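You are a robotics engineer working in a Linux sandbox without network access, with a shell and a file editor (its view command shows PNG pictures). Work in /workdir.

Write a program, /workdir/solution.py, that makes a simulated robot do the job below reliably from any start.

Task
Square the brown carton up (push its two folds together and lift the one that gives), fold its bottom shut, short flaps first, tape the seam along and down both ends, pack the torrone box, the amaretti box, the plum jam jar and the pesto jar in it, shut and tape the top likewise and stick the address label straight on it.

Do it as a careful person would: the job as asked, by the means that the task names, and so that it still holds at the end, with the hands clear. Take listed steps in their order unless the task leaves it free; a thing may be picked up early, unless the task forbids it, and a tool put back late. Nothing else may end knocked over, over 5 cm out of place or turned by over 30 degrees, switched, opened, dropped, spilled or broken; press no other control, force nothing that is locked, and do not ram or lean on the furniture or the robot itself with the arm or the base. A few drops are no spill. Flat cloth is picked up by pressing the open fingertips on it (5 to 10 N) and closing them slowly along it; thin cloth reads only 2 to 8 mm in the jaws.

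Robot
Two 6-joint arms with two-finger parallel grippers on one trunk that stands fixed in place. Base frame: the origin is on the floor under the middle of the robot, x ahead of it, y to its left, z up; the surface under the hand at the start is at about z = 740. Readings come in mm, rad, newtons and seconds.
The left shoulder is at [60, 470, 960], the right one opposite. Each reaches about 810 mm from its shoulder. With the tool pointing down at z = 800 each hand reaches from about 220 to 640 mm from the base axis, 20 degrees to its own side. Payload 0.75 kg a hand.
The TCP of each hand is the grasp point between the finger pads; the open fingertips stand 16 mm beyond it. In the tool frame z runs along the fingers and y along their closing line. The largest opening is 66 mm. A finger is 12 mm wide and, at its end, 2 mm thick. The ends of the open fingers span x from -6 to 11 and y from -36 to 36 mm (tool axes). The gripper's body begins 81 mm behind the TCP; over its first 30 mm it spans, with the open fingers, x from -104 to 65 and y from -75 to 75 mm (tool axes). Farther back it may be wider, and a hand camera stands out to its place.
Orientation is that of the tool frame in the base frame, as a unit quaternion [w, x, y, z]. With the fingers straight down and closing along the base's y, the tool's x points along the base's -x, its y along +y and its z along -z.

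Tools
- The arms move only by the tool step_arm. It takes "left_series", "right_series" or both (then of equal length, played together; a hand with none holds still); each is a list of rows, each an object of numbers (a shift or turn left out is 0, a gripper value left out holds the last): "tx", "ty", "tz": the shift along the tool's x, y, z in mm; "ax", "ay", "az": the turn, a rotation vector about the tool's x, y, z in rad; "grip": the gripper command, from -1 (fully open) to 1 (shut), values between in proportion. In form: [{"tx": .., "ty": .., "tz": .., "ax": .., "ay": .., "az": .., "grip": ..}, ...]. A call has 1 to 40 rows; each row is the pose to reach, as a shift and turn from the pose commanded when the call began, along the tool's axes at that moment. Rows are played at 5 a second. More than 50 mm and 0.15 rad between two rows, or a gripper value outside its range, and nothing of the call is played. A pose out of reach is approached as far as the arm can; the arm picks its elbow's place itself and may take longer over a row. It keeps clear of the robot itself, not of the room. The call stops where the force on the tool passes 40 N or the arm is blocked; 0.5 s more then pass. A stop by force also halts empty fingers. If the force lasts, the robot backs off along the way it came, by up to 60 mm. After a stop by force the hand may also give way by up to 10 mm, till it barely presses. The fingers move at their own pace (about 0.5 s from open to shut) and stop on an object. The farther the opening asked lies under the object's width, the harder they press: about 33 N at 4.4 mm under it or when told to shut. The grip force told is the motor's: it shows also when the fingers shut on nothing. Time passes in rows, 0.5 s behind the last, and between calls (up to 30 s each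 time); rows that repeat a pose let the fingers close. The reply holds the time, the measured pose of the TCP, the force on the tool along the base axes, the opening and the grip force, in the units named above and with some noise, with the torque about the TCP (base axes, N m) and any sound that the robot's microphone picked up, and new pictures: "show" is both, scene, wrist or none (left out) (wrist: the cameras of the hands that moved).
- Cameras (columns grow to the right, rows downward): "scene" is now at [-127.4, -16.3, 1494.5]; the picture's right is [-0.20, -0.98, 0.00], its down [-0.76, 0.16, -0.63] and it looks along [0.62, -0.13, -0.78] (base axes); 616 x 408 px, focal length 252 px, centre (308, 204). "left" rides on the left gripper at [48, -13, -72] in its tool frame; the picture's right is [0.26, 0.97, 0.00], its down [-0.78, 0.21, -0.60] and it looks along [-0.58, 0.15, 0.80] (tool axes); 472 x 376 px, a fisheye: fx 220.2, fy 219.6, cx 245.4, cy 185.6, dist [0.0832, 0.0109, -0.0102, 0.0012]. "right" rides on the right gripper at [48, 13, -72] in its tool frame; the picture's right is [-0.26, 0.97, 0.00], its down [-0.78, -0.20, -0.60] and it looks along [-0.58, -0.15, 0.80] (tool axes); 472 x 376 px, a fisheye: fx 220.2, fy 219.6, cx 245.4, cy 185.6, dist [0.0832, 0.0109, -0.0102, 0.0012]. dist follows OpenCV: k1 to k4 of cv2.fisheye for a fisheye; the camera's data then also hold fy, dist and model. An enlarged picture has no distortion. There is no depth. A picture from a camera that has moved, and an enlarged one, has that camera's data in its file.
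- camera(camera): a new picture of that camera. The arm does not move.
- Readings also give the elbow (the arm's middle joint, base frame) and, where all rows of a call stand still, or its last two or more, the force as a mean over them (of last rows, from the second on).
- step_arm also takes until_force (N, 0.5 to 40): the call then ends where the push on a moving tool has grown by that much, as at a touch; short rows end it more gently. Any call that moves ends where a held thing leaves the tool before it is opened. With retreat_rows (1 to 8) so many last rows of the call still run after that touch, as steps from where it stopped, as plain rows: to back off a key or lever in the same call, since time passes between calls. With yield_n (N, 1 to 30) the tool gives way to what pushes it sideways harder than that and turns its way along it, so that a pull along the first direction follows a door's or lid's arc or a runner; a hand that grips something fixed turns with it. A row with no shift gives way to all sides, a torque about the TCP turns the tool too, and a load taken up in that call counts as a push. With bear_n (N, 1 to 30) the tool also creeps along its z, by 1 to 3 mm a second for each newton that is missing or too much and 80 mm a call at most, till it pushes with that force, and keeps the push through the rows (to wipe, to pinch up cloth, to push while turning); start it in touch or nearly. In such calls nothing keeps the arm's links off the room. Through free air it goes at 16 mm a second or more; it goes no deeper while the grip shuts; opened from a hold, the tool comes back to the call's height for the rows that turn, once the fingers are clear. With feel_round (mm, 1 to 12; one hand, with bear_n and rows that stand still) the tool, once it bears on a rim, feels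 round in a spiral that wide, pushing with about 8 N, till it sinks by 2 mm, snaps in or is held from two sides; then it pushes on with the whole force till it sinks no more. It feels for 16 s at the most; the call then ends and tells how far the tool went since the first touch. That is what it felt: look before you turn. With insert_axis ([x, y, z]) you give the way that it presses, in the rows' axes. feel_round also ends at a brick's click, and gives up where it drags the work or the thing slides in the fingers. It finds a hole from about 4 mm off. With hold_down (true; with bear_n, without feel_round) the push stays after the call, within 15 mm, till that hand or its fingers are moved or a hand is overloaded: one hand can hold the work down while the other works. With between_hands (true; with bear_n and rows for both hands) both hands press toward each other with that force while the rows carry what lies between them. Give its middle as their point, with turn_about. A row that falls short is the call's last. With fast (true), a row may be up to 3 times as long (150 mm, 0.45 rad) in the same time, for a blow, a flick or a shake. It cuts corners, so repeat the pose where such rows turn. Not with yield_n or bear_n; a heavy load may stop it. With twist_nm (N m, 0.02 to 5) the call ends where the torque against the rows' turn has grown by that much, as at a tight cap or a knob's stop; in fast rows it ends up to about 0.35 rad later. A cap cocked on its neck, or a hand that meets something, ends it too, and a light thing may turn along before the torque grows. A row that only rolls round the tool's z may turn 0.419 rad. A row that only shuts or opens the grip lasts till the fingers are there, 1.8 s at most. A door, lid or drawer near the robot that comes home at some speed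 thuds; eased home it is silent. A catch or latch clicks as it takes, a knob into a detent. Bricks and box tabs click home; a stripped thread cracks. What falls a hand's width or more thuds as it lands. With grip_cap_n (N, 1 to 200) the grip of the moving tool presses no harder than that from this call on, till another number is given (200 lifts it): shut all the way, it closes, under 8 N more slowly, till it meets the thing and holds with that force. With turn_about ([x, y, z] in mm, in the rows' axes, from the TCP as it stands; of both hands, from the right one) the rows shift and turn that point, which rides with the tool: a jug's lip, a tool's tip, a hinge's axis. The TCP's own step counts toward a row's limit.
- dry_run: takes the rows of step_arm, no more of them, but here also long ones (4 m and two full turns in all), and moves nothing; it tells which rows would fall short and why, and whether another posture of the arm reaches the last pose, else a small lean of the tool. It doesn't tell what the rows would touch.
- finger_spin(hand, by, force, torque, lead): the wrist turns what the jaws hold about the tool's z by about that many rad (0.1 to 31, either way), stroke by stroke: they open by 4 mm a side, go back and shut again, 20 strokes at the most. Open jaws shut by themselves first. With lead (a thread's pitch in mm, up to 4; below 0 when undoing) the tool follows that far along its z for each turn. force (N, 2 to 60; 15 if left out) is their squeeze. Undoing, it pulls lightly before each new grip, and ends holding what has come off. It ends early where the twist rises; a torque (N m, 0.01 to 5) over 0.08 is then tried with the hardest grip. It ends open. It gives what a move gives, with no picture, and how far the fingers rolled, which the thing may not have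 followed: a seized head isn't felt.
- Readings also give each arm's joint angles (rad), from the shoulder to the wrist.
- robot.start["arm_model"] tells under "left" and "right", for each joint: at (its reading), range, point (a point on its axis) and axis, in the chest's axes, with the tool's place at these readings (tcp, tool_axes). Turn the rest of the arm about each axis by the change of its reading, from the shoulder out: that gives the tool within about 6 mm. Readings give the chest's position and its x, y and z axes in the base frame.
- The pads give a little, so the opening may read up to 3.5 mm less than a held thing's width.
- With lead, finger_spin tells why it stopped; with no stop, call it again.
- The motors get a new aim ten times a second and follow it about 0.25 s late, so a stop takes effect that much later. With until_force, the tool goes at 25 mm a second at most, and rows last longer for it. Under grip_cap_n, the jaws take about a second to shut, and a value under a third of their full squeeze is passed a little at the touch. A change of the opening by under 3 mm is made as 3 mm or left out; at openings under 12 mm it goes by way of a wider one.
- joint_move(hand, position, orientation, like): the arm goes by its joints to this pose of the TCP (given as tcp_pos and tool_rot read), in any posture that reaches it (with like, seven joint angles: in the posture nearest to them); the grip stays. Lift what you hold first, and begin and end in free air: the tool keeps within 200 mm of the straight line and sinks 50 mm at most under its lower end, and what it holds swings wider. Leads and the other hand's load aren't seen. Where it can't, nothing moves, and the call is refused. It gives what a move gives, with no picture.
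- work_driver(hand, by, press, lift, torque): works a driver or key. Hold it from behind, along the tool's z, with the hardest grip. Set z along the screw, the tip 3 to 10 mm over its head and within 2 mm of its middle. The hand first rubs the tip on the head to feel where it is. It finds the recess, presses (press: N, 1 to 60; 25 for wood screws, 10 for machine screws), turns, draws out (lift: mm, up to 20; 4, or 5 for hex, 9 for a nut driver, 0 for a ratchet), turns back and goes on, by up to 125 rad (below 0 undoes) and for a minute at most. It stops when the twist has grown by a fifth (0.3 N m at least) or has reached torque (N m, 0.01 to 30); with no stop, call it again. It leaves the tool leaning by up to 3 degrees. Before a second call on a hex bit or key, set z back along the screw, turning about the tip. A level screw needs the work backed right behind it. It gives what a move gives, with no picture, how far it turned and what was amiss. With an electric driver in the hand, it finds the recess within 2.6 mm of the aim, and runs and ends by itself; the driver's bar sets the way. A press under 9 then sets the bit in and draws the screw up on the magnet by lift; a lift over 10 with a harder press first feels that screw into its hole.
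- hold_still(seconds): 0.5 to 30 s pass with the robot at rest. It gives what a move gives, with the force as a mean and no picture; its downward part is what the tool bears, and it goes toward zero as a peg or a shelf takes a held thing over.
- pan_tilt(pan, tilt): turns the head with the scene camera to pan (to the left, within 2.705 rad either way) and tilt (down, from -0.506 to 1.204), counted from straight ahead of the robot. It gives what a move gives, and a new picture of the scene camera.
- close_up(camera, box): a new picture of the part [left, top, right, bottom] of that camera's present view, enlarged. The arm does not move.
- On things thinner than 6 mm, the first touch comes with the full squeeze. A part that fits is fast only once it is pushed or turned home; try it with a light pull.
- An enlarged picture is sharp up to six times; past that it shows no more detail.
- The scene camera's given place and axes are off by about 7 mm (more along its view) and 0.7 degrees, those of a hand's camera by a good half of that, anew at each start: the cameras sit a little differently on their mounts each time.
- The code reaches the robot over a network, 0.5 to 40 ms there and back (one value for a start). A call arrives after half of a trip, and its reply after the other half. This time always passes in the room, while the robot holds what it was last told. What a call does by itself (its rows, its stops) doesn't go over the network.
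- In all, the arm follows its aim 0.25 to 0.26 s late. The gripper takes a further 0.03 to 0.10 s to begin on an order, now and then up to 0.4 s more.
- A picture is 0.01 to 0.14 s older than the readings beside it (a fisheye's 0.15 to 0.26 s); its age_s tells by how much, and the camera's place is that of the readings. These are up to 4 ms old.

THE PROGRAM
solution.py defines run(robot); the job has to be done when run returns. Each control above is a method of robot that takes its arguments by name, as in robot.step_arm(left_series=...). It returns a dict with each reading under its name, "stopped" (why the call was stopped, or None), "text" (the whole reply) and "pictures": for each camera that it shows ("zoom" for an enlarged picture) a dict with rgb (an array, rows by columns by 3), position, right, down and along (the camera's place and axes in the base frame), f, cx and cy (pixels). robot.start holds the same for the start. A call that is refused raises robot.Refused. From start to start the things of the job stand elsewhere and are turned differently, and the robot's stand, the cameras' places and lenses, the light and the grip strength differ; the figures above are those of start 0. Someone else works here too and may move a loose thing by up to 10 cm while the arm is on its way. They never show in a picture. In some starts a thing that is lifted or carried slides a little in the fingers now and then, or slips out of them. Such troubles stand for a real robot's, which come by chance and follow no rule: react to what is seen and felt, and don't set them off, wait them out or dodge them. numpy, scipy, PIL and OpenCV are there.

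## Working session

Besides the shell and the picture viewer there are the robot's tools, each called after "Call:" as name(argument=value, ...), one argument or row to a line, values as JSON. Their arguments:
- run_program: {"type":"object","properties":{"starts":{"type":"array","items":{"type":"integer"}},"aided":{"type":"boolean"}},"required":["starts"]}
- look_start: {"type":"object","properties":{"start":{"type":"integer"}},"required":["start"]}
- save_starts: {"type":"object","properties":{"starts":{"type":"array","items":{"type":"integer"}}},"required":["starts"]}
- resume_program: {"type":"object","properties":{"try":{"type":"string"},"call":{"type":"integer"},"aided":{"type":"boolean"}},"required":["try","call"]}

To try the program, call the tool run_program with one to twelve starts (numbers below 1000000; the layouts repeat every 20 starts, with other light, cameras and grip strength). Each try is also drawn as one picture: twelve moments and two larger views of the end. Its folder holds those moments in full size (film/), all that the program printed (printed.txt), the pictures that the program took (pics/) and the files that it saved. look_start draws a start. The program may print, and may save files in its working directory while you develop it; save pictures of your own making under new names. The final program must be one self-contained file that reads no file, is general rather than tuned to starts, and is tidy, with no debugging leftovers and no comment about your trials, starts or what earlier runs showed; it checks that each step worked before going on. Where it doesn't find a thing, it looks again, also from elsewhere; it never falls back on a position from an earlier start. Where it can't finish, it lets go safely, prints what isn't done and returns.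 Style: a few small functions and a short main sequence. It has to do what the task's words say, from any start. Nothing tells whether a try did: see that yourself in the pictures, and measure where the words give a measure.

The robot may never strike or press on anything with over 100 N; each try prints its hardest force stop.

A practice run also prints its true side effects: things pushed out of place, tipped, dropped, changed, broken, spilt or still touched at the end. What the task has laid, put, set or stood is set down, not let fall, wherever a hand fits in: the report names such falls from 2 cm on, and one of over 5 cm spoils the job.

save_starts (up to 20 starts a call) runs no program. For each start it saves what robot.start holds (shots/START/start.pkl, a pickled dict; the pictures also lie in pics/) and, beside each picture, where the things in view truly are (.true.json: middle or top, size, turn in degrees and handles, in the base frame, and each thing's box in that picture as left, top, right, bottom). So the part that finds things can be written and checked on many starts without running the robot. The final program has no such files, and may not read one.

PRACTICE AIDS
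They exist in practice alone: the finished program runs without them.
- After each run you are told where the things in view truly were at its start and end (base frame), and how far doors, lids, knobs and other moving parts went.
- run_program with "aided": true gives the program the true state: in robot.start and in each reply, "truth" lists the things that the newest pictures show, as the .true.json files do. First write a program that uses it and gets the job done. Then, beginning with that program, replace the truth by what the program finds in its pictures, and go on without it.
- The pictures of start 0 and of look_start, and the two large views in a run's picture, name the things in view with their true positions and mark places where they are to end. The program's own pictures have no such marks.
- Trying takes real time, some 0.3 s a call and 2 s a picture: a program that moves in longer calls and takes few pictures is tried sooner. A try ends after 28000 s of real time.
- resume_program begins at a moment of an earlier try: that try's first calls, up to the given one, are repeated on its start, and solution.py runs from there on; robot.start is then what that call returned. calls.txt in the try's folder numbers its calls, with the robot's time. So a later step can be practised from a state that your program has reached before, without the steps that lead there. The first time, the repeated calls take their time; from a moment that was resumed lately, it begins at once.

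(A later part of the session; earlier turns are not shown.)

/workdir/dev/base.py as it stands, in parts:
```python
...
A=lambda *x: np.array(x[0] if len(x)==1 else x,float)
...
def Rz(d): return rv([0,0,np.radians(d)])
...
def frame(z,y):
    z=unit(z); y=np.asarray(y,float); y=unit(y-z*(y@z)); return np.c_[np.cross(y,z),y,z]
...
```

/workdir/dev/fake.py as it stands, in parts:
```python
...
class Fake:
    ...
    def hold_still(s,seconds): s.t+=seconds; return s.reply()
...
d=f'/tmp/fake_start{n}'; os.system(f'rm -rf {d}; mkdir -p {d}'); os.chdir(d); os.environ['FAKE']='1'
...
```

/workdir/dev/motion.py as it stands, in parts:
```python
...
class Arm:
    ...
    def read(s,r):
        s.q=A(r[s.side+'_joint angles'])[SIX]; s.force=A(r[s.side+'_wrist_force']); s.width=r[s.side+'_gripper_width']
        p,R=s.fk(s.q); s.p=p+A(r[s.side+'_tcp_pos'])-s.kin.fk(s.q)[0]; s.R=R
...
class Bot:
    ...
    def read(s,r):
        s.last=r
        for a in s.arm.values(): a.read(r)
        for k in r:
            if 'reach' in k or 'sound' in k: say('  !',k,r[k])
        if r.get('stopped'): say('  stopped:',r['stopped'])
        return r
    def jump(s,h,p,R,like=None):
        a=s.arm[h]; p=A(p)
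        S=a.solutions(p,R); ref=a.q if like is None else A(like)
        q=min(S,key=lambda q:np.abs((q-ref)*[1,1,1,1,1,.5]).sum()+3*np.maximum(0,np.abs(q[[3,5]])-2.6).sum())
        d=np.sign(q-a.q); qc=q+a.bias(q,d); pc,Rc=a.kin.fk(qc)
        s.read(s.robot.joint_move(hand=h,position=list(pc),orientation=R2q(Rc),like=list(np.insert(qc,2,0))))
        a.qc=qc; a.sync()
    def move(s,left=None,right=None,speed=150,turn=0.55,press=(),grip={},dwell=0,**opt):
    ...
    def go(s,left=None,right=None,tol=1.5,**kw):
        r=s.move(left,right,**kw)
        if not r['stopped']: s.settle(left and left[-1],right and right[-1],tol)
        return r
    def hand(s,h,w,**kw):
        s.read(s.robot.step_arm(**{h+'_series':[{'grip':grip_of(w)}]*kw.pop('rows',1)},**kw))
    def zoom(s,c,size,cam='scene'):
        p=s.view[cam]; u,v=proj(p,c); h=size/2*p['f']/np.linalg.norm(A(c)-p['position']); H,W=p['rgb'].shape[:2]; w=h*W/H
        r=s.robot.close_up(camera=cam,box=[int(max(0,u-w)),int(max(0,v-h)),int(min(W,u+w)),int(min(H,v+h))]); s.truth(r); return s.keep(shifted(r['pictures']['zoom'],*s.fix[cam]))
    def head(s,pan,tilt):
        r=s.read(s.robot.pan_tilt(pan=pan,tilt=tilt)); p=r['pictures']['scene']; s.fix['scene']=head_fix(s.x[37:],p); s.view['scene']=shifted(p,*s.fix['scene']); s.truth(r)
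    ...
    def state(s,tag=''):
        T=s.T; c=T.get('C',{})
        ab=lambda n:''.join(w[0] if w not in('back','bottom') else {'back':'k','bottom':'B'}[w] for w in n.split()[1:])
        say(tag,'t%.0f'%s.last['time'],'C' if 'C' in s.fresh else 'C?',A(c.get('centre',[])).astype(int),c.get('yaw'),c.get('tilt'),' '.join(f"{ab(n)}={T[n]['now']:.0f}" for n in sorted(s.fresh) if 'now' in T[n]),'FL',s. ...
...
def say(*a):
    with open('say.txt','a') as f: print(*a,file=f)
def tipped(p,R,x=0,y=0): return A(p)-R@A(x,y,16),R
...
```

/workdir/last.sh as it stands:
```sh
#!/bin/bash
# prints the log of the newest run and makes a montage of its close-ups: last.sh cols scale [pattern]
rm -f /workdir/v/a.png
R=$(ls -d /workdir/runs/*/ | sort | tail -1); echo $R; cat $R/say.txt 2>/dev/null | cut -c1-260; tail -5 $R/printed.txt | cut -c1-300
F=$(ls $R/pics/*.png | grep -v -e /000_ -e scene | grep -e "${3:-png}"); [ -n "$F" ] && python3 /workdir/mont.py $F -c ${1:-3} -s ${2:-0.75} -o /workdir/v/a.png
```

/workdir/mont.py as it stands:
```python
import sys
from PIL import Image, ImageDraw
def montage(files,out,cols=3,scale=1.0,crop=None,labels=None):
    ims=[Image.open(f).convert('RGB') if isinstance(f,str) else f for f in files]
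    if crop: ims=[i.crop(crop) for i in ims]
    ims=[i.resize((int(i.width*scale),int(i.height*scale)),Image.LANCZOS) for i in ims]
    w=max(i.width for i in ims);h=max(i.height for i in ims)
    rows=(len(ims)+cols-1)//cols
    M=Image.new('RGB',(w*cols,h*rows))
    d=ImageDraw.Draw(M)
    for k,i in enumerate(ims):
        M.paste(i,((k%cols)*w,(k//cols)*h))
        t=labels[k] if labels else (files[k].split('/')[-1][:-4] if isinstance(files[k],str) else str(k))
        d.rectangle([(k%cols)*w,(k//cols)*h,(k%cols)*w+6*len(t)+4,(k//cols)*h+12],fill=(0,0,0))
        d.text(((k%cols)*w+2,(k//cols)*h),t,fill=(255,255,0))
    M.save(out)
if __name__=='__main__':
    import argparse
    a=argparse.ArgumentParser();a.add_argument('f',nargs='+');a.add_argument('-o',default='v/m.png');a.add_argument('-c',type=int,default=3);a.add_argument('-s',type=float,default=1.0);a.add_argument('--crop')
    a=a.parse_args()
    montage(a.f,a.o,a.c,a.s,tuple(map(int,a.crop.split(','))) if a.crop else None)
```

Call:
resume_program(
  try="020_start14",
  call=16,
  aided=true,
)

```text
start 14: the program crashed; ended at 49 s after 20 calls; force stops 0; side effects: gift gun is still touched; gift label feed is still touched; picture: runs/024_start14/film.png
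truly, at the start (base frame, mm): brown carton middle [395.0, -20.0, 742.0], turned -90.0 degrees; torrone box middle [360.0, 195.0, 755.0], turned -89.0 degrees; brown carton inside top [345.0, -20.0, 823.0], turned -90.0 degrees; amaretti box middle [443.0, 190.0, 758.0], turned -89.0 degrees; plum jam jar middle [271.0, 140.0, 770.0], turned -75.0 degrees; pesto jar middle [370.0, 320.0, 770.0], turned 120.0 degrees; address label middle [555.0, 190.0, 815.0], turned -90.0 degrees; brown carton left bottom flap middle [303.0, 15.0, 748.0], turned to 0.0 degrees (shut 90.0, open 0.0); brown carton front bottom flap middle [299.0, -20.0, 742.0], turned to 0.0 degrees (shut 90.0, open 0.0); brown carton back bottom flap middle [299.0, -180.0, 751.0], turned to 0.0 degrees (shut 90.0, open 0.0); brown carton left wall middle [395.0, 15.0, 748.0], turned to 2.0 degrees (shut 90.0, open 0.0); brown carton back wall middle [395.0, -180.0, 751.0], turned to 178.0 degrees (shut 90.0, open 0.0); brown carton left top flap middle [487.0, 15.0, 748.0], turned to 0.0 degrees (shut 90.0, open 0.0); brown carton front top flap middle [491.0, -20.0, 742.0], turned to 0.0 degrees (shut 90.0, open 0.0); label feeder middle [581.0, 190.0, 777.0], turned -90.0 degrees; brown carton back top flap middle [491.0, -180.0, 751.0], turned to 0.0 degrees (shut 90.0, open 0.0)
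truly, at the end (base frame, mm): brown carton middle [395.0, -20.0, 742.0], turned -90.0 degrees; torrone box middle [360.0, 195.0, 755.0], turned -89.0 degrees; brown carton inside top [345.0, -20.0, 823.0], turned -90.0 degrees; amaretti box middle [443.0, 190.0, 758.0], turned -89.0 degrees; plum jam jar middle [271.0, 140.0, 770.0], turned -75.0 degrees; pesto jar middle [370.0, 320.0, 770.0], turned 120.0 degrees; address label middle [555.0, 190.0, 815.0], turned -90.0 degrees; red tape gun middle [320.0, 15.0, 943.0], turned -1.0 degrees; label feeder middle [581.0, 190.0, 777.0], turned -90.0 degrees; brown carton left top flap middle [487.0, 15.0, 748.0], turned to 0.0 degrees (shut 90.0, open 0.0); brown carton left wall middle [395.0, 15.0, 748.0], turned to 2.0 degrees (shut 90.0, open 0.0); brown carton left bottom flap middle [303.0, 15.0, 748.0], turned to 0.0 degrees (shut 90.0, open 0.0); brown carton front bottom flap middle [299.0, -20.0, 742.0], turned to 0.0 degrees (shut 90.0, open 0.0); brown carton front top flap middle [491.0, -20.0, 742.0], turned to -0.0 degrees (shut 90.0, open 0.0); brown carton back bottom flap middle [299.0, -180.0, 751.0], turned to 0.0 degrees (shut 90.0, open 0.0); brown carton back wall middle [395.0, -180.0, 751.0], turned to 178.0 degrees (shut 90.0, open 0.0)
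truly, parts that move: brown carton left bottom flap turns from 90 (shut) to 0 (open) degrees: 0 at the start, 0 to 0 on the way, 0 at the end; brown carton front bottom flap turns from 90 (shut) to 0 (open) degrees: 0 at the start, 0 to 0 on the way, 0 at the end; brown carton back bottom flap turns from 90 (shut) to 0 (open) degrees: 0 at the start, 0 to 0 on the way, 0 at the end; brown carton left wall turns from 90 (shut) to 0 (open) degrees: 2 at the start, 2 to 2 on the way, 2 at the end; brown carton back wall turns from 90 (shut) to 0 (open) degrees: 178 at the start, 178 to 178 on the way, 178 at the end; brown carton left top flap turns from 90 (shut) to 0 (open) degrees: 0 at the start, 0 to 0 on the way, 0 at the end; brown carton front top flap turns from 90 (shut) to 0 (open) degrees: 0 at the start, 0 to 0 on the way, -0 at the end; brown carton back top flap turns from 90 (shut) to 0 (open) degrees: 0 at the start, 0 to 0 on the way, 0 at the end
Traceback (most recent call last):
  File "solution.py", line 15, in run
    b.go(right=[G(x,785,l)]); b.go(right=[G(x,768,l)],speed=30)
    ~~~~^^^^^^^^^^^^^^^^^^^^
  File "/workdir/dev/motion.py", line 103, in go
    r=s.move(left,right,**kw)
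  File "/workdir/dev/motion.py", line 81, in move
    plans={h:s.arm[h].plan(P[h]) for h in P}; N=len(next(iter(P.values())))
             ~~~~~~~~~~~~~^^^^^^
  File "/workdir/dev/motion.py", line 37, in plan
    if e>3: raise RuntimeError(f'unreachable {s.side} {p} {e:.1f} {q1.round(2).tolist()}')
            ^^^^^^^^^^^^^^^^^^^^^^^^^^^^^^^^^^^^^^^^^^^^^^^^^^^^^^^^^^^^^^^^^^^^^^^^^^^^^^
RuntimeError: unreachable right [288.1   9.2 964.5] 12.6 [1.05, 0.21, 2.02, 2.38, 0.31, -3.07]
```

```bash
cd /workdir && ./last.sh 3 0.7 zoom
```

```text
/workdir/runs/024_start14/
('press', 20) true [393.2  20.9 762.2] o [393.8  19.3 762.9] roll -0.8 F [ 0.4 -0.3  3.8] [-0.25, -0.2, -0.1]
25 true [372.1  17.7 762.2] o [372.4  17.4 763. ] roll -0.7 F [ 5.9  5.4 -1.8] [-0.01, 0.05, 0.11]
lifted true [322.1  15.7 792.1] o [323.1  13.7 793.3] roll 0.0 F [ 1.8 -0.4 -9.1] [0.05, 0.19, 0.06]
             ~~~~~~~~~~~~~^^^^^^
  File "/workdir/dev/motion.py", line 37, in plan
    if e>3: raise RuntimeError(f'unreachable {s.side} {p} {e:.1f} {q1.round(2).tolist()}')
            ^^^^^^^^^^^^^^^^^^^^^^^^^^^^^^^^^^^^^^^^^^^^^^^^^^^^^^^^^^^^^^^^^^^^^^^^^^^^^^
RuntimeError: unreachable right [288.1   9.2 964.5] 12.6 [1.05, 0.21, 2.02, 2.38, 0.31, -3.07]
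```

View /workdir/v/a.png

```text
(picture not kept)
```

```bash
cd /workdir
cat > solution.py <<'E'
import sys; sys.path.insert(0,'/workdir/dev')
from motion import *
def run(robot):
    b=Bot(Log(robot))
    look=lambda t:(b.zoom((395,-20,820),420),b.state(t))
    RL=Rx(-20)@frame([0,0,-1],[-1,0,0]); RR=Rx(35)@frame([0,0,-1],[0,1,0]); W=40
    def hook(t,push=0,down=0,y0=-135):
        t=np.radians(t); f=A(395,y0-160*np.cos(t)-3.5*np.sin(t),743.5+160*np.sin(t))
        p=f+A(0,19.5/np.tan(max(t,.87))+push,-19.5-down); p[2]=max(p[2],742)
        return tipped(p,RR,3,-W/2)
    b.jump('left',(395,130,880),RL); b.jump('right',(395,-310,880),RR); b.head(-0.15,0.9)
    b.hand('left',50); b.hand('right',W)
    b.go([tipped((395,102,780),RL,8)],[tipped((395,-300,780),RR,3,-W/2)])
    b.go([tipped((395,102,742),RL,8)],[tipped((395,-300,742),RR,3,-W/2)],speed=40)
    b.move([tipped((395,96,742),RL,8)],[tipped((395,-288,742),RR,3,-W/2)],speed=20,press=('left','right')); look(0)
    b.move(right=[hook(t,p) for t,p in ((9,-4),(14,0),(20,2),(30,2))],speed=50,press=('right',)); look(30)
    b.move(right=[hook(t,2,d) for t,d in ((40,0),(50,0),(60,1),(70,2),(80,4))],speed=60,press=('right',)); look(80)
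    b.move(right=[hook(90,0,5)],left=[tipped((395,112,750),RL,8)],speed=40,press=('right',)); look(90)
    b.move([tipped((395,170,880),RL,8)]); look('left off')
E
python3 dev/fake.py 14 2>&1 | tail -1
```

```text
fake ok 23 calls 22 s
```

Call:
run_program(
  starts=[14],
  aided=true,
)

```text
start 14: the program ran to its end; ended at 21 s after 18 calls; force stops 1, the hardest at 40 N; side effects: none; picture: runs/025_start14/film.png
truly, at the start (base frame, mm): brown carton middle [395.0, -20.0, 742.0], turned -90.0 degrees; torrone box middle [360.0, 195.0, 755.0], turned -89.0 degrees; brown carton inside top [345.0, -20.0, 823.0], turned -90.0 degrees; amaretti box middle [443.0, 190.0, 758.0], turned -89.0 degrees; plum jam jar middle [271.0, 140.0, 770.0], turned -75.0 degrees; pesto jar middle [370.0, 320.0, 770.0], turned 120.0 degrees; address label middle [555.0, 190.0, 815.0], turned -90.0 degrees; brown carton left bottom flap middle [303.0, 15.0, 748.0], turned to 0.0 degrees (shut 90.0, open 0.0); brown carton front bottom flap middle [299.0, -20.0, 742.0], turned to 0.0 degrees (shut 90.0, open 0.0); brown carton back bottom flap middle [299.0, -180.0, 751.0], turned to 0.0 degrees (shut 90.0, open 0.0); brown carton left wall middle [395.0, 15.0, 748.0], turned to 2.0 degrees (shut 90.0, open 0.0); brown carton back wall middle [395.0, -180.0, 751.0], turned to 178.0 degrees (shut 90.0, open 0.0); brown carton left top flap middle [487.0, 15.0, 748.0], turned to 0.0 degrees (shut 90.0, open 0.0); brown carton front top flap middle [491.0, -20.0, 742.0], turned to 0.0 degrees (shut 90.0, open 0.0); label feeder middle [581.0, 190.0, 777.0], turned -90.0 degrees; brown carton back top flap middle [491.0, -180.0, 751.0], turned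 to 0.0 degrees (shut 90.0, open 0.0)
truly, at the end (base frame, mm): brown carton middle [395.0, -22.0, 742.0], turned -90.0 degrees; torrone box middle [360.0, 203.0, 755.0], turned -90.0 degrees; brown carton inside top [345.0, -22.0, 823.0], turned -90.0 degrees; amaretti box middle [443.0, 198.0, 758.0], turned -90.0 degrees; plum jam jar middle [271.0, 140.0, 770.0], turned -75.0 degrees; pesto jar middle [370.0, 320.0, 770.0], turned 120.0 degrees; address label middle [555.0, 190.0, 815.0], turned -90.0 degrees; brown carton back wall middle [395.0, -182.0, 751.0], turned to 178.0 degrees (shut 90.0, open 0.0); brown carton back top flap middle [491.0, -182.0, 751.0], turned to 0.0 degrees (shut 90.0, open 0.0); brown carton back bottom flap middle [299.0, -182.0, 751.0], turned to 0.0 degrees (shut 90.0, open 0.0); brown carton left wall middle [394.0, 13.0, 748.0], turned to 2.0 degrees (shut 90.0, open 0.0); brown carton front top flap middle [491.0, -22.0, 742.0], turned to 0.0 degrees (shut 90.0, open 0.0); brown carton front bottom flap middle [298.0, -22.0, 742.0], turned to 0.0 degrees (shut 90.0, open 0.0); label feeder middle [581.0, 190.0, 777.0], turned -90.0 degrees; brown carton left top flap middle [487.0, 13.0, 748.0], turned to 0.0 degrees (shut 90.0, open 0.0); brown carton left bottom flap middle [302.0, 13.0, 748.0], turned to 0.0 degrees (shut 90.0, open 0.0)
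truly, parts that move: brown carton left bottom flap turns from 90 (shut) to 0 (open) degrees: 0 at the start, 0 to 0 on the way, 0 at the end; brown carton front bottom flap turns from 90 (shut) to 0 (open) degrees: 0 at the start, 0 to 0 on the way, 0 at the end; brown carton back bottom flap turns from 90 (shut) to 0 (open) degrees: 0 at the start, 0 to 0 on the way, 0 at the end; brown carton left wall turns from 90 (shut) to 0 (open) degrees: 2 at the start, 2 to 2 on the way, 2 at the end; brown carton back wall turns from 90 (shut) to 0 (open) degrees: 178 at the start, 178 to 178 on the way, 178 at the end; brown carton left top flap turns from 90 (shut) to 0 (open) degrees: 0 at the start, 0 to 0 on the way, 0 at the end; brown carton front top flap turns from 90 (shut) to 0 (open) degrees: 0 at the start, 0 to 0 on the way, 0 at the end; brown carton back top flap turns from 90 (shut) to 0 (open) degrees: 0 at the start, 0 to 0 on the way, 0 at the end
```

```bash
cd /workdir && ./last.sh 3 0.7 zoom
```

```text
/workdir/runs/025_start14/
  stopped: stopped in row 5 (right hand): the force on the tool passed its limit at 40 N (the readings are from after the stop); the commanded pose is now the measured one
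0 t13 C [395 -21 742] -90.0 0 kBf=0 ktf=0 kw=178 fBf=0 ftf=0 lBf=0 ltf=0 lw=2 FL [-7.  6.  8.] FR [-13.  -5.  32.]
30 t15 C [395 -22 742] -90.0 0 kBf=0 ktf=0 kw=178 fBf=0 ftf=0 lBf=0 ltf=0 lw=2 FL [-2.  2.  6.] FR [-1. -1. -5.]
80 t18 C [395 -22 742] -90.0 0 kBf=0 ktf=0 kw=178 fBf=0 ftf=0 lBf=0 ltf=0 lw=2 FL [-2.  3.  6.] FR [-6. -3. -0.]
90 t19 C [395 -22 742] -90.0 0 kBf=0 ktf=0 kw=178 fBf=0 ftf=0 lBf=0 ltf=0 lw=2 FL [ 6. -6. -3.] FR [-6. -4.  0.]
left off t21 C [395 -22 742] -90.0 0 kBf=0 ktf=0 kw=178 fBf=0 ftf=0 lBf=0 ltf=0 lw=2 FL [ 4. -3. -2.] FR [-5. -5.  1.]
```

View /workdir/v/a.png

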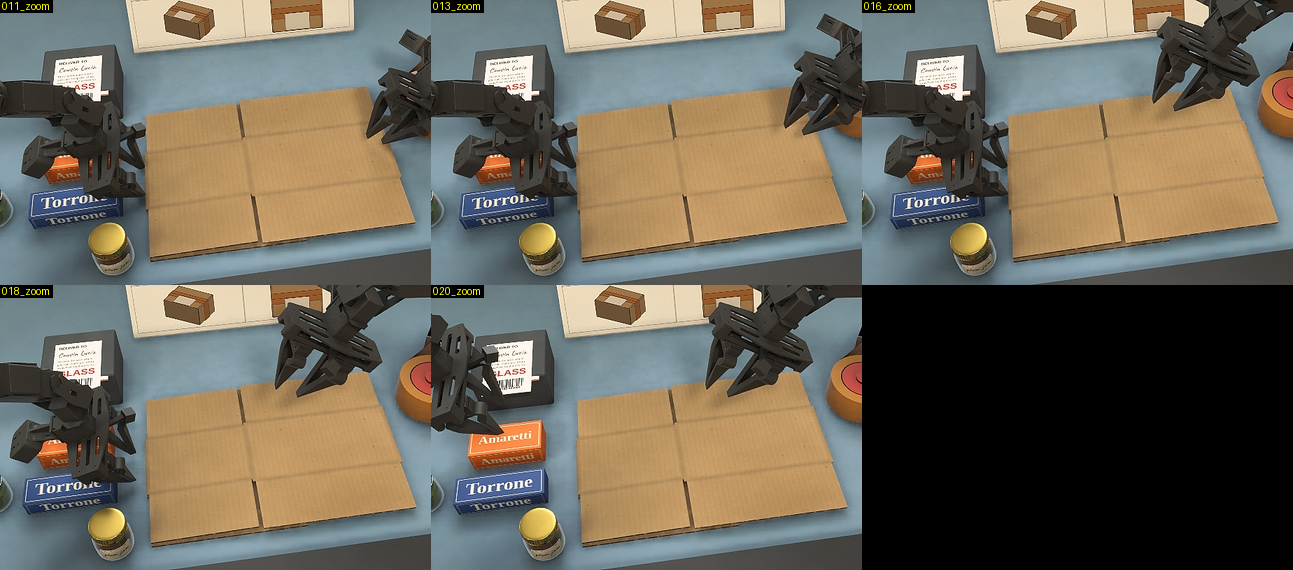

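```bash
cd /workdir && cat > dev/lay.py <<'E'
import sys; sys.path[:0]=['/workdir/dev','/workdir']
from base import *
def layout(n):
    T={}
    for f in glob.glob(f'/workdir/shots/{n}/pics/*.true.json'):
        for t in json.load(open(f))['things']: T.setdefault(t['name'],t)
    return T
if __name__=='__main__':
    S=.24; W,H=290,160; im=np.full((H*4,W*5,3),255,np.uint8)
    for n in range(20):
        T=layout(n); o=A((n%5)*W,(n//5)*H); P=lambda X:(o+np.c_[(450-X[:,1])*S,(800-X[:,0])*S]).astype(np.int32)
        def rect(c,yaw,a,b,col): cv2.polylines(im,[P(A(c)[:2]+A([[-a,-b],[a,-b],[a,b],[-a,b]])/2@Rz(yaw)[:2,:2].T)],True,col,1,cv2.LINE_AA)
        rect((490,-150),0,570,1190,(200,200,200)); cv2.polylines(im,[P(A([[205,0],[775,0]]))],0,(220,220,220)); cv2.polylines(im,[P(A([[400,440],[400,-740]]))],0,(220,220,220))
        cv2.putText(im,str(n),tuple((o+[4,20]).astype(int)),0,.45,(0,0,0))
        for k,t in T.items():
            if k=='brown carton': rect(A(t['centre'])+Rz(t['yaw'])@A(80,0,0),t['yaw'],390,274,(30,90,160))
            elif 'size' in t and 'centre' in t: rect(t['centre'],t['yaw'],*t['size'][:2],{'red':(0,0,255),'lab':(0,0,0),'add':(150,150,150),'tor':(255,0,0),'ama':(0,140,255),'plu':(160,0,160),'pes':(0,160,0)}.get(k[:3],(0,200,200)))
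    cv2.imwrite('v/a.png',im)
E
python3 dev/lay.py
```

```text
(no output)
```

View /workdir/v/a.png

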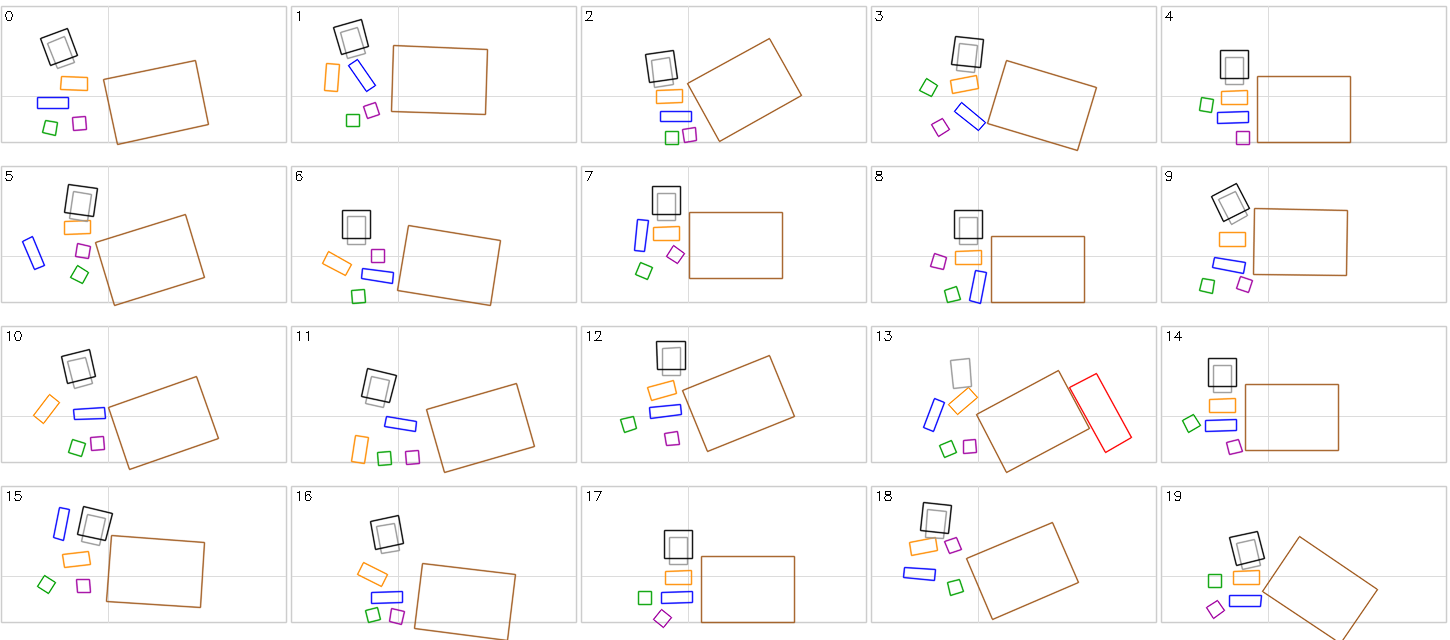

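```bash
cd /workdir && sed -i "s/f=A(395,y0/f=A(362,y0/; s/(395,-3/(362,-3/g; s/(395,-288/(362,-288/; s/tipped((395,102/tipped((378,102/g; s/tipped((395,96/tipped((378,96/; s/tipped((395,112,750)/tipped((378,105,750)/; s/b.move(\[tipped((395,170,880),RL,8)\])/b.move([tipped((378,108,810),RL,8),tipped((378,170,900),RL,8)])/; s/b.hand('left',50)/b.hand('left',56)/" solution.py && python3 dev/fake.py 14 2>&1 | tail -1
```

```text
fake ok 23 calls 23 s
```

Call:
run_program(
  starts=[14],
  aided=true,
)

```text
start 14: the program ran to its end; ended at 25 s after 22 calls; force stops 0; side effects: gift carton right is still touched; gift carton back is still touched; picture: runs/026_start14/film.png
truly, at the start (base frame, mm): brown carton middle [395.0, -20.0, 742.0], turned -90.0 degrees; torrone box middle [360.0, 195.0, 755.0], turned -89.0 degrees; brown carton inside top [345.0, -20.0, 823.0], turned -90.0 degrees; amaretti box middle [443.0, 190.0, 758.0], turned -89.0 degrees; plum jam jar middle [271.0, 140.0, 770.0], turned -75.0 degrees; pesto jar middle [370.0, 320.0, 770.0], turned 120.0 degrees; address label middle [555.0, 190.0, 815.0], turned -90.0 degrees; brown carton left bottom flap middle [303.0, 15.0, 748.0], turned to 0.0 degrees (shut 90.0, open 0.0); brown carton front bottom flap middle [299.0, -20.0, 742.0], turned to 0.0 degrees (shut 90.0, open 0.0); brown carton back bottom flap middle [299.0, -180.0, 751.0], turned to 0.0 degrees (shut 90.0, open 0.0); brown carton left wall middle [395.0, 15.0, 748.0], turned to 2.0 degrees (shut 90.0, open 0.0); brown carton back wall middle [395.0, -180.0, 751.0], turned to 178.0 degrees (shut 90.0, open 0.0); brown carton left top flap middle [487.0, 15.0, 748.0], turned to 0.0 degrees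 (shut 90.0, open 0.0); brown carton front top flap middle [491.0, -20.0, 742.0], turned to 0.0 degrees (shut 90.0, open 0.0); label feeder middle [581.0, 190.0, 777.0], turned -90.0 degrees; brown carton back top flap middle [491.0, -180.0, 751.0], turned to 0.0 degrees (shut 90.0, open 0.0)
truly, at the end (base frame, mm): brown carton middle [405.0, 32.0, 801.0], turned -90.0 degrees; torrone box middle [365.0, 221.0, 755.0], turned -91.0 degrees; brown carton inside top [356.0, 74.0, 871.0], turned -90.0 degrees; amaretti box middle [448.0, 220.0, 758.0], turned -93.0 degrees; plum jam jar middle [270.0, 156.0, 770.0], turned -74.0 degrees; pesto jar middle [370.0, 320.0, 770.0], turned 120.0 degrees; address label middle [555.0, 190.0, 815.0], turned -90.0 degrees; brown carton back wall middle [406.0, -100.0, 891.0], turned to 178.0 degrees (shut 90.0, open 0.0); brown carton right bottom flap middle [314.0, -134.0, 904.0], turned to -0.0 degrees (shut 90.0, open 0.0); brown carton back bottom flap middle [309.0, -101.0, 892.0], turned to 0.0 degrees (shut 90.0, open 0.0); brown carton right top flap middle [498.0, -134.0, 903.0], turned to -0.0 degrees (shut 90.0, open 0.0); brown carton back top flap middle [502.0, -100.0, 891.0], turned to 0.0 degrees (shut 90.0, open 0.0); brown carton left wall middle [405.0, 65.0, 788.0], turned to 2.0 degrees (shut 90.0, open 0.0); brown carton left bottom flap middle [313.0, 65.0, 788.0], turned to 0.6 degrees (shut 90.0, open 0.0); brown carton front bottom flap middle [309.0, 31.0, 801.0], turned to -0.3 degrees (shut 90.0, open 0.0); brown carton left top flap middle [497.0, 65.0, 787.0], turned to 1.5 degrees (shut 90.0, open 0.0)
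truly, parts that move: brown carton left bottom flap turns from 90 (shut) to 0 (open) degrees: 0 at the start, 0 to 0.6 on the way, 0.6 at the end; brown carton front bottom flap turns from 90 (shut) to 0 (open) degrees: 0 at the start, -0.3 to 0 on the way, -0.3 at the end; brown carton back bottom flap turns from 90 (shut) to 0 (open) degrees: 0 at the start, 0 to 0 on the way, 0 at the end; brown carton left wall turns from 90 (shut) to 0 (open) degrees: 2 at the start, 2 to 2.1 on the way, 2 at the end; brown carton back wall turns from 90 (shut) to 0 (open) degrees: 178 at the start, 177.9 to 178 on the way, 178 at the end; brown carton left top flap turns from 90 (shut) to 0 (open) degrees: 0 at the start, 0 to 1.5 on the way, 1.5 at the end; brown carton front top flap turns from 90 (shut) to 0 (open) degrees: 0 at the start, 0 to 0 on the way, -0 at the end; brown carton back top flap turns from 90 (shut) to 0 (open) degrees: 0 at the start, 0 to 0 on the way, 0 at the end
```

```bash
cd /workdir && ./last.sh 5 0.5 zoom
```

```text
/workdir/runs/026_start14/
0 t15 C [395 -21 742] -90.0 0 kBf=0 ktf=0 kw=178 fBf=0 ftf=0 lBf=0 ltf=0 lw=2 FL [-5.  3. 19.] FR [-11. -10.  13.]
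30 t18 C [396 -17 768] -90.0 13 kBf=0 ktf=0 kw=178 fBf=0 lBf=0 ltf=0 lw=2 rBf=-0 FL [-5.  3. 17.] FR [-2. -8.  1.]
80 t21 C [406   1 800] -88.0 31 kBf=0 ktf=0 kw=178 fBf=0 lBf=0 ltf=0 lw=2 rBf=-0 rtf=-0 FL [-2.  4. 18.] FR [ -7. -17.   7.]
90 t23 C [409  22 801] -88.0 31 kBf=0 ktf=0 kw=178 fBf=0 lBf=0 ltf=0 lw=2 rBf=-0 rtf=-0 FL [5. 2. 4.] FR [ -5. -19.   7.]
left off t25 C [405  32 801] -90.0 31 kBf=0 ktf=0 kw=178 fBf=-0 lBf=1 ltf=2 lw=2 rBf=-0 rtf=-0 FL [ 6. -4. -2.] FR [ -7. -15.   8.]
```

View /workdir/v/a.png

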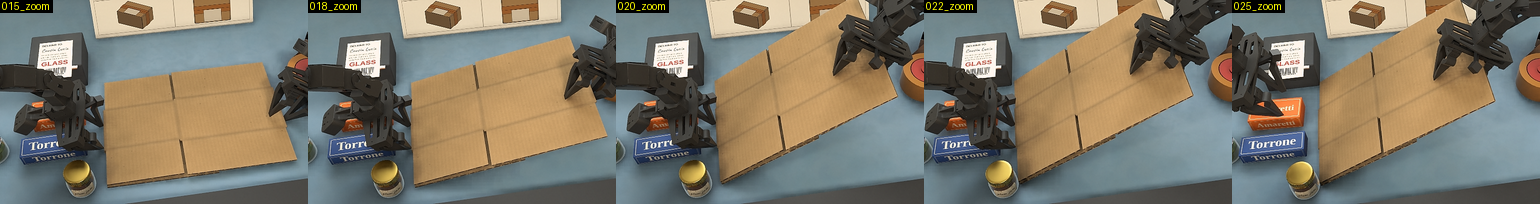

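```bash
cd /workdir && cat >> dev/motion.py <<'E'
def hand_points(width):
    """points on the outside of the gripper, tool frame"""
    P=[]; w=width/2
    for z in np.linspace(16.5,-70,9):
        f=min(1,(16.5-z)/71.5)
        for x in (-2-25*f,8+20*f*f):
            for y in (w+.096*(16.5-z),w+2+25*f): P+=[(x,y,z),(x,-y,z)]
    def box(x,y,z,n=(2,2,2)): P.extend((a,b,c) for a in np.linspace(*x,n[0]) for b in np.linspace(*y,n[1]) for c in np.linspace(*z,n[2]))
    box((-18,18),(-76,76),(-100,-72),(2,9,2)); box((40,60),(-23,23),(-90,-70)); box((-112,-60),(-22,22),(-143,-95),(3,3,3)); box((-30,30),(-28,28),(-220,-100),(2,2,6))
    return A(P)
def gap(P,boxes):
    C,M,H=boxes; d=np.abs(np.einsum('nbi,bij->nbj',P[:,None]-C,M))-H
    return (np.linalg.norm(np.maximum(d,0),axis=2)+np.minimum(d.max(2),0)).min(0)
def thing_boxes(T,names):
    return A([T[n]['centre'] for n in names]),np.array([Rz(T[n]['yaw']) for n in names]),A([T[n]['size'] for n in names])/2
E
cat > solution.py <<'E'
import sys; sys.path.insert(0,'/workdir/dev')
from motion import *
def run(robot):
    b=Bot(Log(robot))
    def shift(h,p,yaw,w,to,toyaw,cap,up=15):
        R=Rz(yaw)@DOWN; R2=Rz(toyaw)@DOWN; p=A(p); to=A(*to,p[2]); Z=A(0,0,1)
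        b.jump(h,p+110*Z,R); b.hand(h,66); b.go(**{h:[(p+50*Z,R)]}); b.go(**{h:[(p,R)]},speed=70)
        b.hand(h,0,rows=1,grip_cap_n=cap); say('grip',b.arm[h].width,b.last[h+'_finger_force'])
        b.move(**{h:[(p+up*Z,R),(to+up*Z,R2),(to,R2)]},speed=120); b.hand(h,66,grip_cap_n=200); b.move(**{h:[(to+110*Z,R2)]})
    shift('left',(370,320,795),0,54,(370,420),0,15)
    shift('left',(271,140,795),0,54,(260,400),0,15)
    shift('left',(360,195,766),91,45,(280,310),91,10)
    shift('left',(443,190,770),91,55,(470,330),91,10)
    shift('right',(368,-422,782),10,22,(368,-560),10,200,2)
    b.jump('left',(330,250,950),DOWN); b.jump('right',(330,-450,950),DOWN); b.head(-0.15,0.9); b.read(robot.hold_still(seconds=.5))
E
python3 dev/fake.py 14 2>&1 | tail -1
```

```text
fake ok 74 calls 79 s
```

Call:
run_program(
  starts=[14],
  aided=true,
)

```text
start 14: the program ran to its end; ended at 64 s after 47 calls; force stops 0; side effects: none; picture: runs/027_start14/film.png
truly, at the start (base frame, mm): brown carton middle [395.0, -20.0, 742.0], turned -90.0 degrees; torrone box middle [360.0, 195.0, 755.0], turned -89.0 degrees; brown carton inside top [345.0, -20.0, 823.0], turned -90.0 degrees; amaretti box middle [443.0, 190.0, 758.0], turned -89.0 degrees; plum jam jar middle [271.0, 140.0, 770.0], turned -75.0 degrees; pesto jar middle [370.0, 320.0, 770.0], turned 120.0 degrees; address label middle [555.0, 190.0, 815.0], turned -90.0 degrees; brown carton left bottom flap middle [303.0, 15.0, 748.0], turned to 0.0 degrees (shut 90.0, open 0.0); brown carton front bottom flap middle [299.0, -20.0, 742.0], turned to 0.0 degrees (shut 90.0, open 0.0); brown carton back bottom flap middle [299.0, -180.0, 751.0], turned to 0.0 degrees (shut 90.0, open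 0.0); brown carton left wall middle [395.0, 15.0, 748.0], turned to 2.0 degrees (shut 90.0, open 0.0); brown carton back wall middle [395.0, -180.0, 751.0], turned to 178.0 degrees (shut 90.0, open 0.0); brown carton left top flap middle [487.0, 15.0, 748.0], turned to 0.0 degrees (shut 90.0, open 0.0); brown carton front top flap middle [491.0, -20.0, 742.0], turned to 0.0 degrees (shut 90.0, open 0.0); label feeder middle [581.0, 190.0, 777.0], turned -90.0 degrees; brown carton back top flap middle [491.0, -180.0, 751.0], turned to 0.0 degrees (shut 90.0, open 0.0)
truly, at the end (base frame, mm): brown carton middle [395.0, -20.0, 742.0], turned -90.0 degrees; torrone box middle [280.0, 309.0, 755.0], turned -89.0 degrees; brown carton inside top [345.0, -20.0, 823.0], turned -90.0 degrees; amaretti box middle [477.0, 341.0, 758.0], turned -88.0 degrees; plum jam jar middle [258.0, 401.0, 770.0], turned -77.0 degrees; pesto jar middle [371.0, 419.0, 770.0], turned 120.0 degrees; address label middle [563.0, 197.0, 815.0], turned -101.0 degrees; red tape gun middle [417.0, -532.0, 769.0], turned 11.0 degrees; brown carton left bottom flap middle [303.0, 15.0, 748.0], turned to 0.0 degrees (shut 90.0, open 0.0); brown carton right bottom flap middle [303.0, -215.0, 745.0], turned to -0.0 degrees (shut 90.0, open 0.0); label feeder middle [581.0, 190.0, 777.0], turned -90.0 degrees; brown carton left wall middle [395.0, 15.0, 748.0], turned to 2.0 degrees (shut 90.0, open 0.0); brown carton right wall middle [395.0, -215.0, 745.0], turned to 2.0 degrees (shut 90.0, open 0.0); brown carton back bottom flap middle [299.0, -180.0, 751.0], turned to 0.0 degrees (shut 90.0, open 0.0); brown carton front bottom flap middle [299.0, -20.0, 742.0], turned to 0.0 degrees (shut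 90.0, open 0.0); brown carton back wall middle [395.0, -180.0, 751.0], turned to 178.0 degrees (shut 90.0, open 0.0)
truly, parts that move: brown carton left bottom flap turns from 90 (shut) to 0 (open) degrees: 0 at the start, 0 to 0 on the way, 0 at the end; brown carton front bottom flap turns from 90 (shut) to 0 (open) degrees: 0 at the start, 0 to 0 on the way, 0 at the end; brown carton back bottom flap turns from 90 (shut) to 0 (open) degrees: 0 at the start, 0 to 0 on the way, 0 at the end; brown carton left wall turns from 90 (shut) to 0 (open) degrees: 2 at the start, 2 to 2 on the way, 2 at the end; brown carton back wall turns from 90 (shut) to 0 (open) degrees: 178 at the start, 178 to 178 on the way, 178 at the end; brown carton left top flap turns from 90 (shut) to 0 (open) degrees: 0 at the start, 0 to 0 on the way, 0 at the end; brown carton front top flap turns from 90 (shut) to 0 (open) degrees: 0 at the start, 0 to 0 on the way, 0 at the end; brown carton back top flap turns from 90 (shut) to 0 (open) degrees: 0 at the start, 0 to 0 on the way, 0 at the end
```

```bash
cd /workdir && R=$(ls -d runs/*/ | sort | tail -1); cat $R/say.txt; tail -2 $R/calls.txt
```

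```text
grip 47.0 15.5
grip 47.4 15.3
grip 44.5 9.5
grip 53.9 9.2
grip 21.8 26.0
46 62.5 s pan_tilt
47 63.5 s hold_still
```

```bash
cd /workdir
cat > solution.py <<'E'
import sys; sys.path.insert(0,'/workdir/dev')
from motion import *
def run(robot):
    b=Bot(Log(robot))
    look=lambda t:(b.zoom((395,-20,820),420),b.state(t),say('     tips',b.L.p+b.L.R@A(8,0,16),b.R.p+b.R.R@A(3,-W/2,16)))
    RL=Rx(-20)@frame([0,0,-1],[-1,0,0]); RR=Rx(35)@frame([0,0,-1],[0,1,0]); W=40
    def hook(t,push=0,down=0,y0=-135):
        t=np.radians(t); f=A(395,y0-160*np.cos(t)-3.5*np.sin(t),743.5+160*np.sin(t))
        p=f+A(0,19.5/np.tan(max(t,.87))+push,-19.5-down); p[2]=max(p[2],742)
        return tipped(p,RR,3,-W/2)
    b.jump('left',(395,130,880),RL); b.jump('right',(395,-310,880),RR); b.head(-0.15,0.9)
    b.hand('left',56); b.hand('right',W)
    b.go([tipped((395,102,780),RL,8)],[tipped((395,-300,780),RR,3,-W/2)])
    b.go([tipped((395,102,741),RL,8)],[tipped((395,-300,742),RR,3,-W/2)],speed=40)
    b.move([tipped((395,95,741),RL,8)],[tipped((395,-290,742),RR,3,-W/2)],speed=20,press=('left','right')); look(0)
    for k in (4,8,14,20):
        b.move([tipped((395,95-k/2,741),RL,8)],[tipped((395,-290+k,742),RR,3,-W/2)],speed=20,press=('left','right')); look(k)
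E
python3 dev/fake.py 027_start14 47 2>&1 | tail -1
```

```text
fake ok 23 calls 18 s
```

Call:
resume_program(
  try="027_start14",
  call=47,
  aided=true,
)

```text
start 14: the program ran to its end; ended at 84 s after 23 calls; force stops 1, the hardest at 40 N; side effects: gift carton right is still touched; gift carton left is still touched; picture: runs/028_start14/film.png
truly, at the start (base frame, mm): brown carton middle [395.0, -20.0, 742.0], turned -90.0 degrees; torrone box middle [360.0, 195.0, 755.0], turned -89.0 degrees; brown carton inside top [345.0, -20.0, 823.0], turned -90.0 degrees; amaretti box middle [443.0, 190.0, 758.0], turned -89.0 degrees; plum jam jar middle [271.0, 140.0, 770.0], turned -75.0 degrees; pesto jar middle [370.0, 320.0, 770.0], turned 120.0 degrees; address label middle [555.0, 190.0, 815.0], turned -90.0 degrees; brown carton left bottom flap middle [303.0, 15.0, 748.0], turned to 0.0 degrees (shut 90.0, open 0.0); brown carton front bottom flap middle [299.0, -20.0, 742.0], turned to 0.0 degrees (shut 90.0, open 0.0); brown carton back bottom flap middle [299.0, -180.0, 751.0], turned to 0.0 degrees (shut 90.0, open 0.0); brown carton left wall middle [395.0, 15.0, 748.0], turned to 2.0 degrees (shut 90.0, open 0.0); brown carton back wall middle [395.0, -180.0, 751.0], turned to 178.0 degrees (shut 90.0, open 0.0); brown carton left top flap middle [487.0, 15.0, 748.0], turned to 0.0 degrees (shut 90.0, open 0.0); brown carton front top flap middle [491.0, -20.0, 742.0], turned to 0.0 degrees (shut 90.0, open 0.0); label feeder middle [581.0, 190.0, 777.0], turned -90.0 degrees; brown carton back top flap middle [491.0, -180.0, 751.0], turned to 0.0 degrees (shut 90.0, open 0.0)
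truly, at the end (base frame, mm): brown carton middle [397.0, -21.0, 742.0], turned -90.0 degrees; torrone box middle [280.0, 309.0, 755.0], turned -89.0 degrees; brown carton inside top [347.0, -21.0, 824.0], turned -90.0 degrees; amaretti box middle [477.0, 341.0, 758.0], turned -88.0 degrees; plum jam jar middle [258.0, 401.0, 770.0], turned -77.0 degrees; pesto jar middle [371.0, 419.0, 770.0], turned 120.0 degrees; address label middle [563.0, 197.0, 815.0], turned -101.0 degrees; brown carton right wall middle [396.0, -216.0, 746.0], turned to 2.0 degrees (shut 90.0, open 0.0); brown carton left wall middle [397.0, 14.0, 749.0], turned to 2.0 degrees (shut 90.0, open 0.0); brown carton back wall middle [396.0, -181.0, 753.0], turned to 178.0 degrees (shut 90.0, open 0.0); brown carton right top flap middle [489.0, -216.0, 746.0], turned to -0.0 degrees (shut 90.0, open 0.0); brown carton right bottom flap middle [304.0, -216.0, 746.0], turned to -0.0 degrees (shut 90.0, open 0.0); brown carton left top flap middle [489.0, 14.0, 749.0], turned to 0.0 degrees (shut 90.0, open 0.0); brown carton left bottom flap middle [304.0, 14.0, 749.0], turned to 0.0 degrees (shut 90.0, open 0.0); brown carton back top flap middle [493.0, -181.0, 753.0], turned to 0.0 degrees (shut 90.0, open 0.0); brown carton back bottom flap middle [300.0, -181.0, 753.0], turned to 0.0 degrees (shut 90.0, open 0.0)
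truly, parts that move: brown carton left bottom flap turns from 90 (shut) to 0 (open) degrees: 0 at the start, 0 to 0 on the way, 0 at the end; brown carton front bottom flap turns from 90 (shut) to 0 (open) degrees: 0 at the start, 0 to 0 on the way, 0 at the end; brown carton back bottom flap turns from 90 (shut) to 0 (open) degrees: 0 at the start, 0 to 0 on the way, 0 at the end; brown carton left wall turns from 90 (shut) to 0 (open) degrees: 2 at the start, 2 to 2 on the way, 2 at the end; brown carton back wall turns from 90 (shut) to 0 (open) degrees: 178 at the start, 178 to 178 on the way, 178 at the end; brown carton left top flap turns from 90 (shut) to 0 (open) degrees: 0 at the start, 0 to 0 on the way, 0 at the end; brown carton front top flap turns from 90 (shut) to 0 (open) degrees: 0 at the start, 0 to 0 on the way, 0 at the end; brown carton back top flap turns from 90 (shut) to 0 (open) degrees: 0 at the start, 0 to 0 on the way, 0 at the end
```

```bash
cd /workdir && ./last.sh 5 0.5 zoom; tail -12 $(ls -d runs/*/ | sort | tail -1)/calls.txt | tr '\n' ' '
```

```text
/workdir/runs/028_start14/
  stopped: stopped in row 3 (left hand): the force on the tool passed its limit at 40 N (the readings are from after the stop); the commanded pose is now the measured one
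0 t78 C [395 -18 742] -90.0 0 kBf=0 ktf=0 kw=178 fBf=0 ftf=0 lBf=0 ltf=0 lw=2 FL [ 1. -1.  0.] FR [ 3.  3. -1.]
     tips [396.9 101.  744.7] [ 396.9 -294.9  741.7]
4 t80 C [395 -18 742] -90.0 0 kBf=0 ktf=0 kw=178 fBf=0 ftf=0 lBf=0 ltf=0 lw=2 FL [-8. 15. 16.] FR [-2. -6.  8.]
     tips [399.5 100.1 744.4] [ 397.5 -295.3  741.3]
8 t81 C [396 -21 742] -90.0 0 kBf=0 ktf=0 kw=178 fBf=0 ftf=0 lBf=0 ltf=0 lw=2 FL [-5.  9. 13.] FR [ -4. -10.  14.]
     tips [400.8  96.8 744.8] [ 397.6 -294.8  741.6]
14 t82 C [396 -21 742] -90.0 0 kBf=0 ktf=0 kw=178 fBf=0 ftf=0 lBf=0 ltf=0 lw=2 FL [-10.  15.  14.] FR [ -8. -13.  14.]
     tips [401.3  96.7 744.5] [ 398.3 -294.2  741.7]
20 t84 C [397 -21 742] -90.0 0 kBf=0 ktf=0 kw=178 fBf=0 ftf=0 lBf=0 ltf=0 lw=2 FL [-13.  20.  20.] FR [ -9. -13.  10.]
     tips [401.5  96.5 744.3] [ 399.4 -293.2  741.9]
59 76.4 s step_arm 60 77.2 s step_arm 61 78.3 s step_arm 62 78.3 s close_up 63 79.5 s step_arm 64 79.5 s close_up 65 80.9 s step_arm 66 80.9 s close_up 67 82.4 s step_arm 68 82.5 s close_up 69 84.4 s step_arm 70 84.4 s close_up 
```

```bash
cd /workdir && cat > solution.py <<'E'
import sys; sys.path.insert(0,'/workdir/dev')
from motion import *
def run(robot):
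    b=Bot(Log(robot))
    look=lambda t:(b.zoom((395,-20,820),420),b.state(t),say('     tips',b.L.p+b.L.R@A(8,0,16),b.R.p+b.R.R@A(3,-W/2,16)))
    RL=Rx(-20)@frame([0,0,-1],[-1,0,0]); RR=Rx(35)@frame([0,0,-1],[0,1,0]); W=40
    b.jump('left',(395,130,880),RL); b.jump('right',(395,-310,880),RR); b.head(-0.15,0.9)
    b.hand('left',56); b.hand('right',W)
    b.go([tipped((395,101,765),RL,8)],[tipped((395,-303,765),RR,3,-W/2)])
    b.move([tipped((395,101,743.5),RL,8)],[tipped((395,-303,745),RR,3,-W/2)],speed=20,press=('left',)); look('down')
    for k in (-290,-285,-280,-274,-266):
        b.move(right=[tipped((395,k,745),RR,3,-W/2)],speed=20,press=('left','right')); look(k)
E
python3 dev/fake.py 027_start14 47 2>&1 | tail -1
```

```text
fake ok 21 calls 16 s
```

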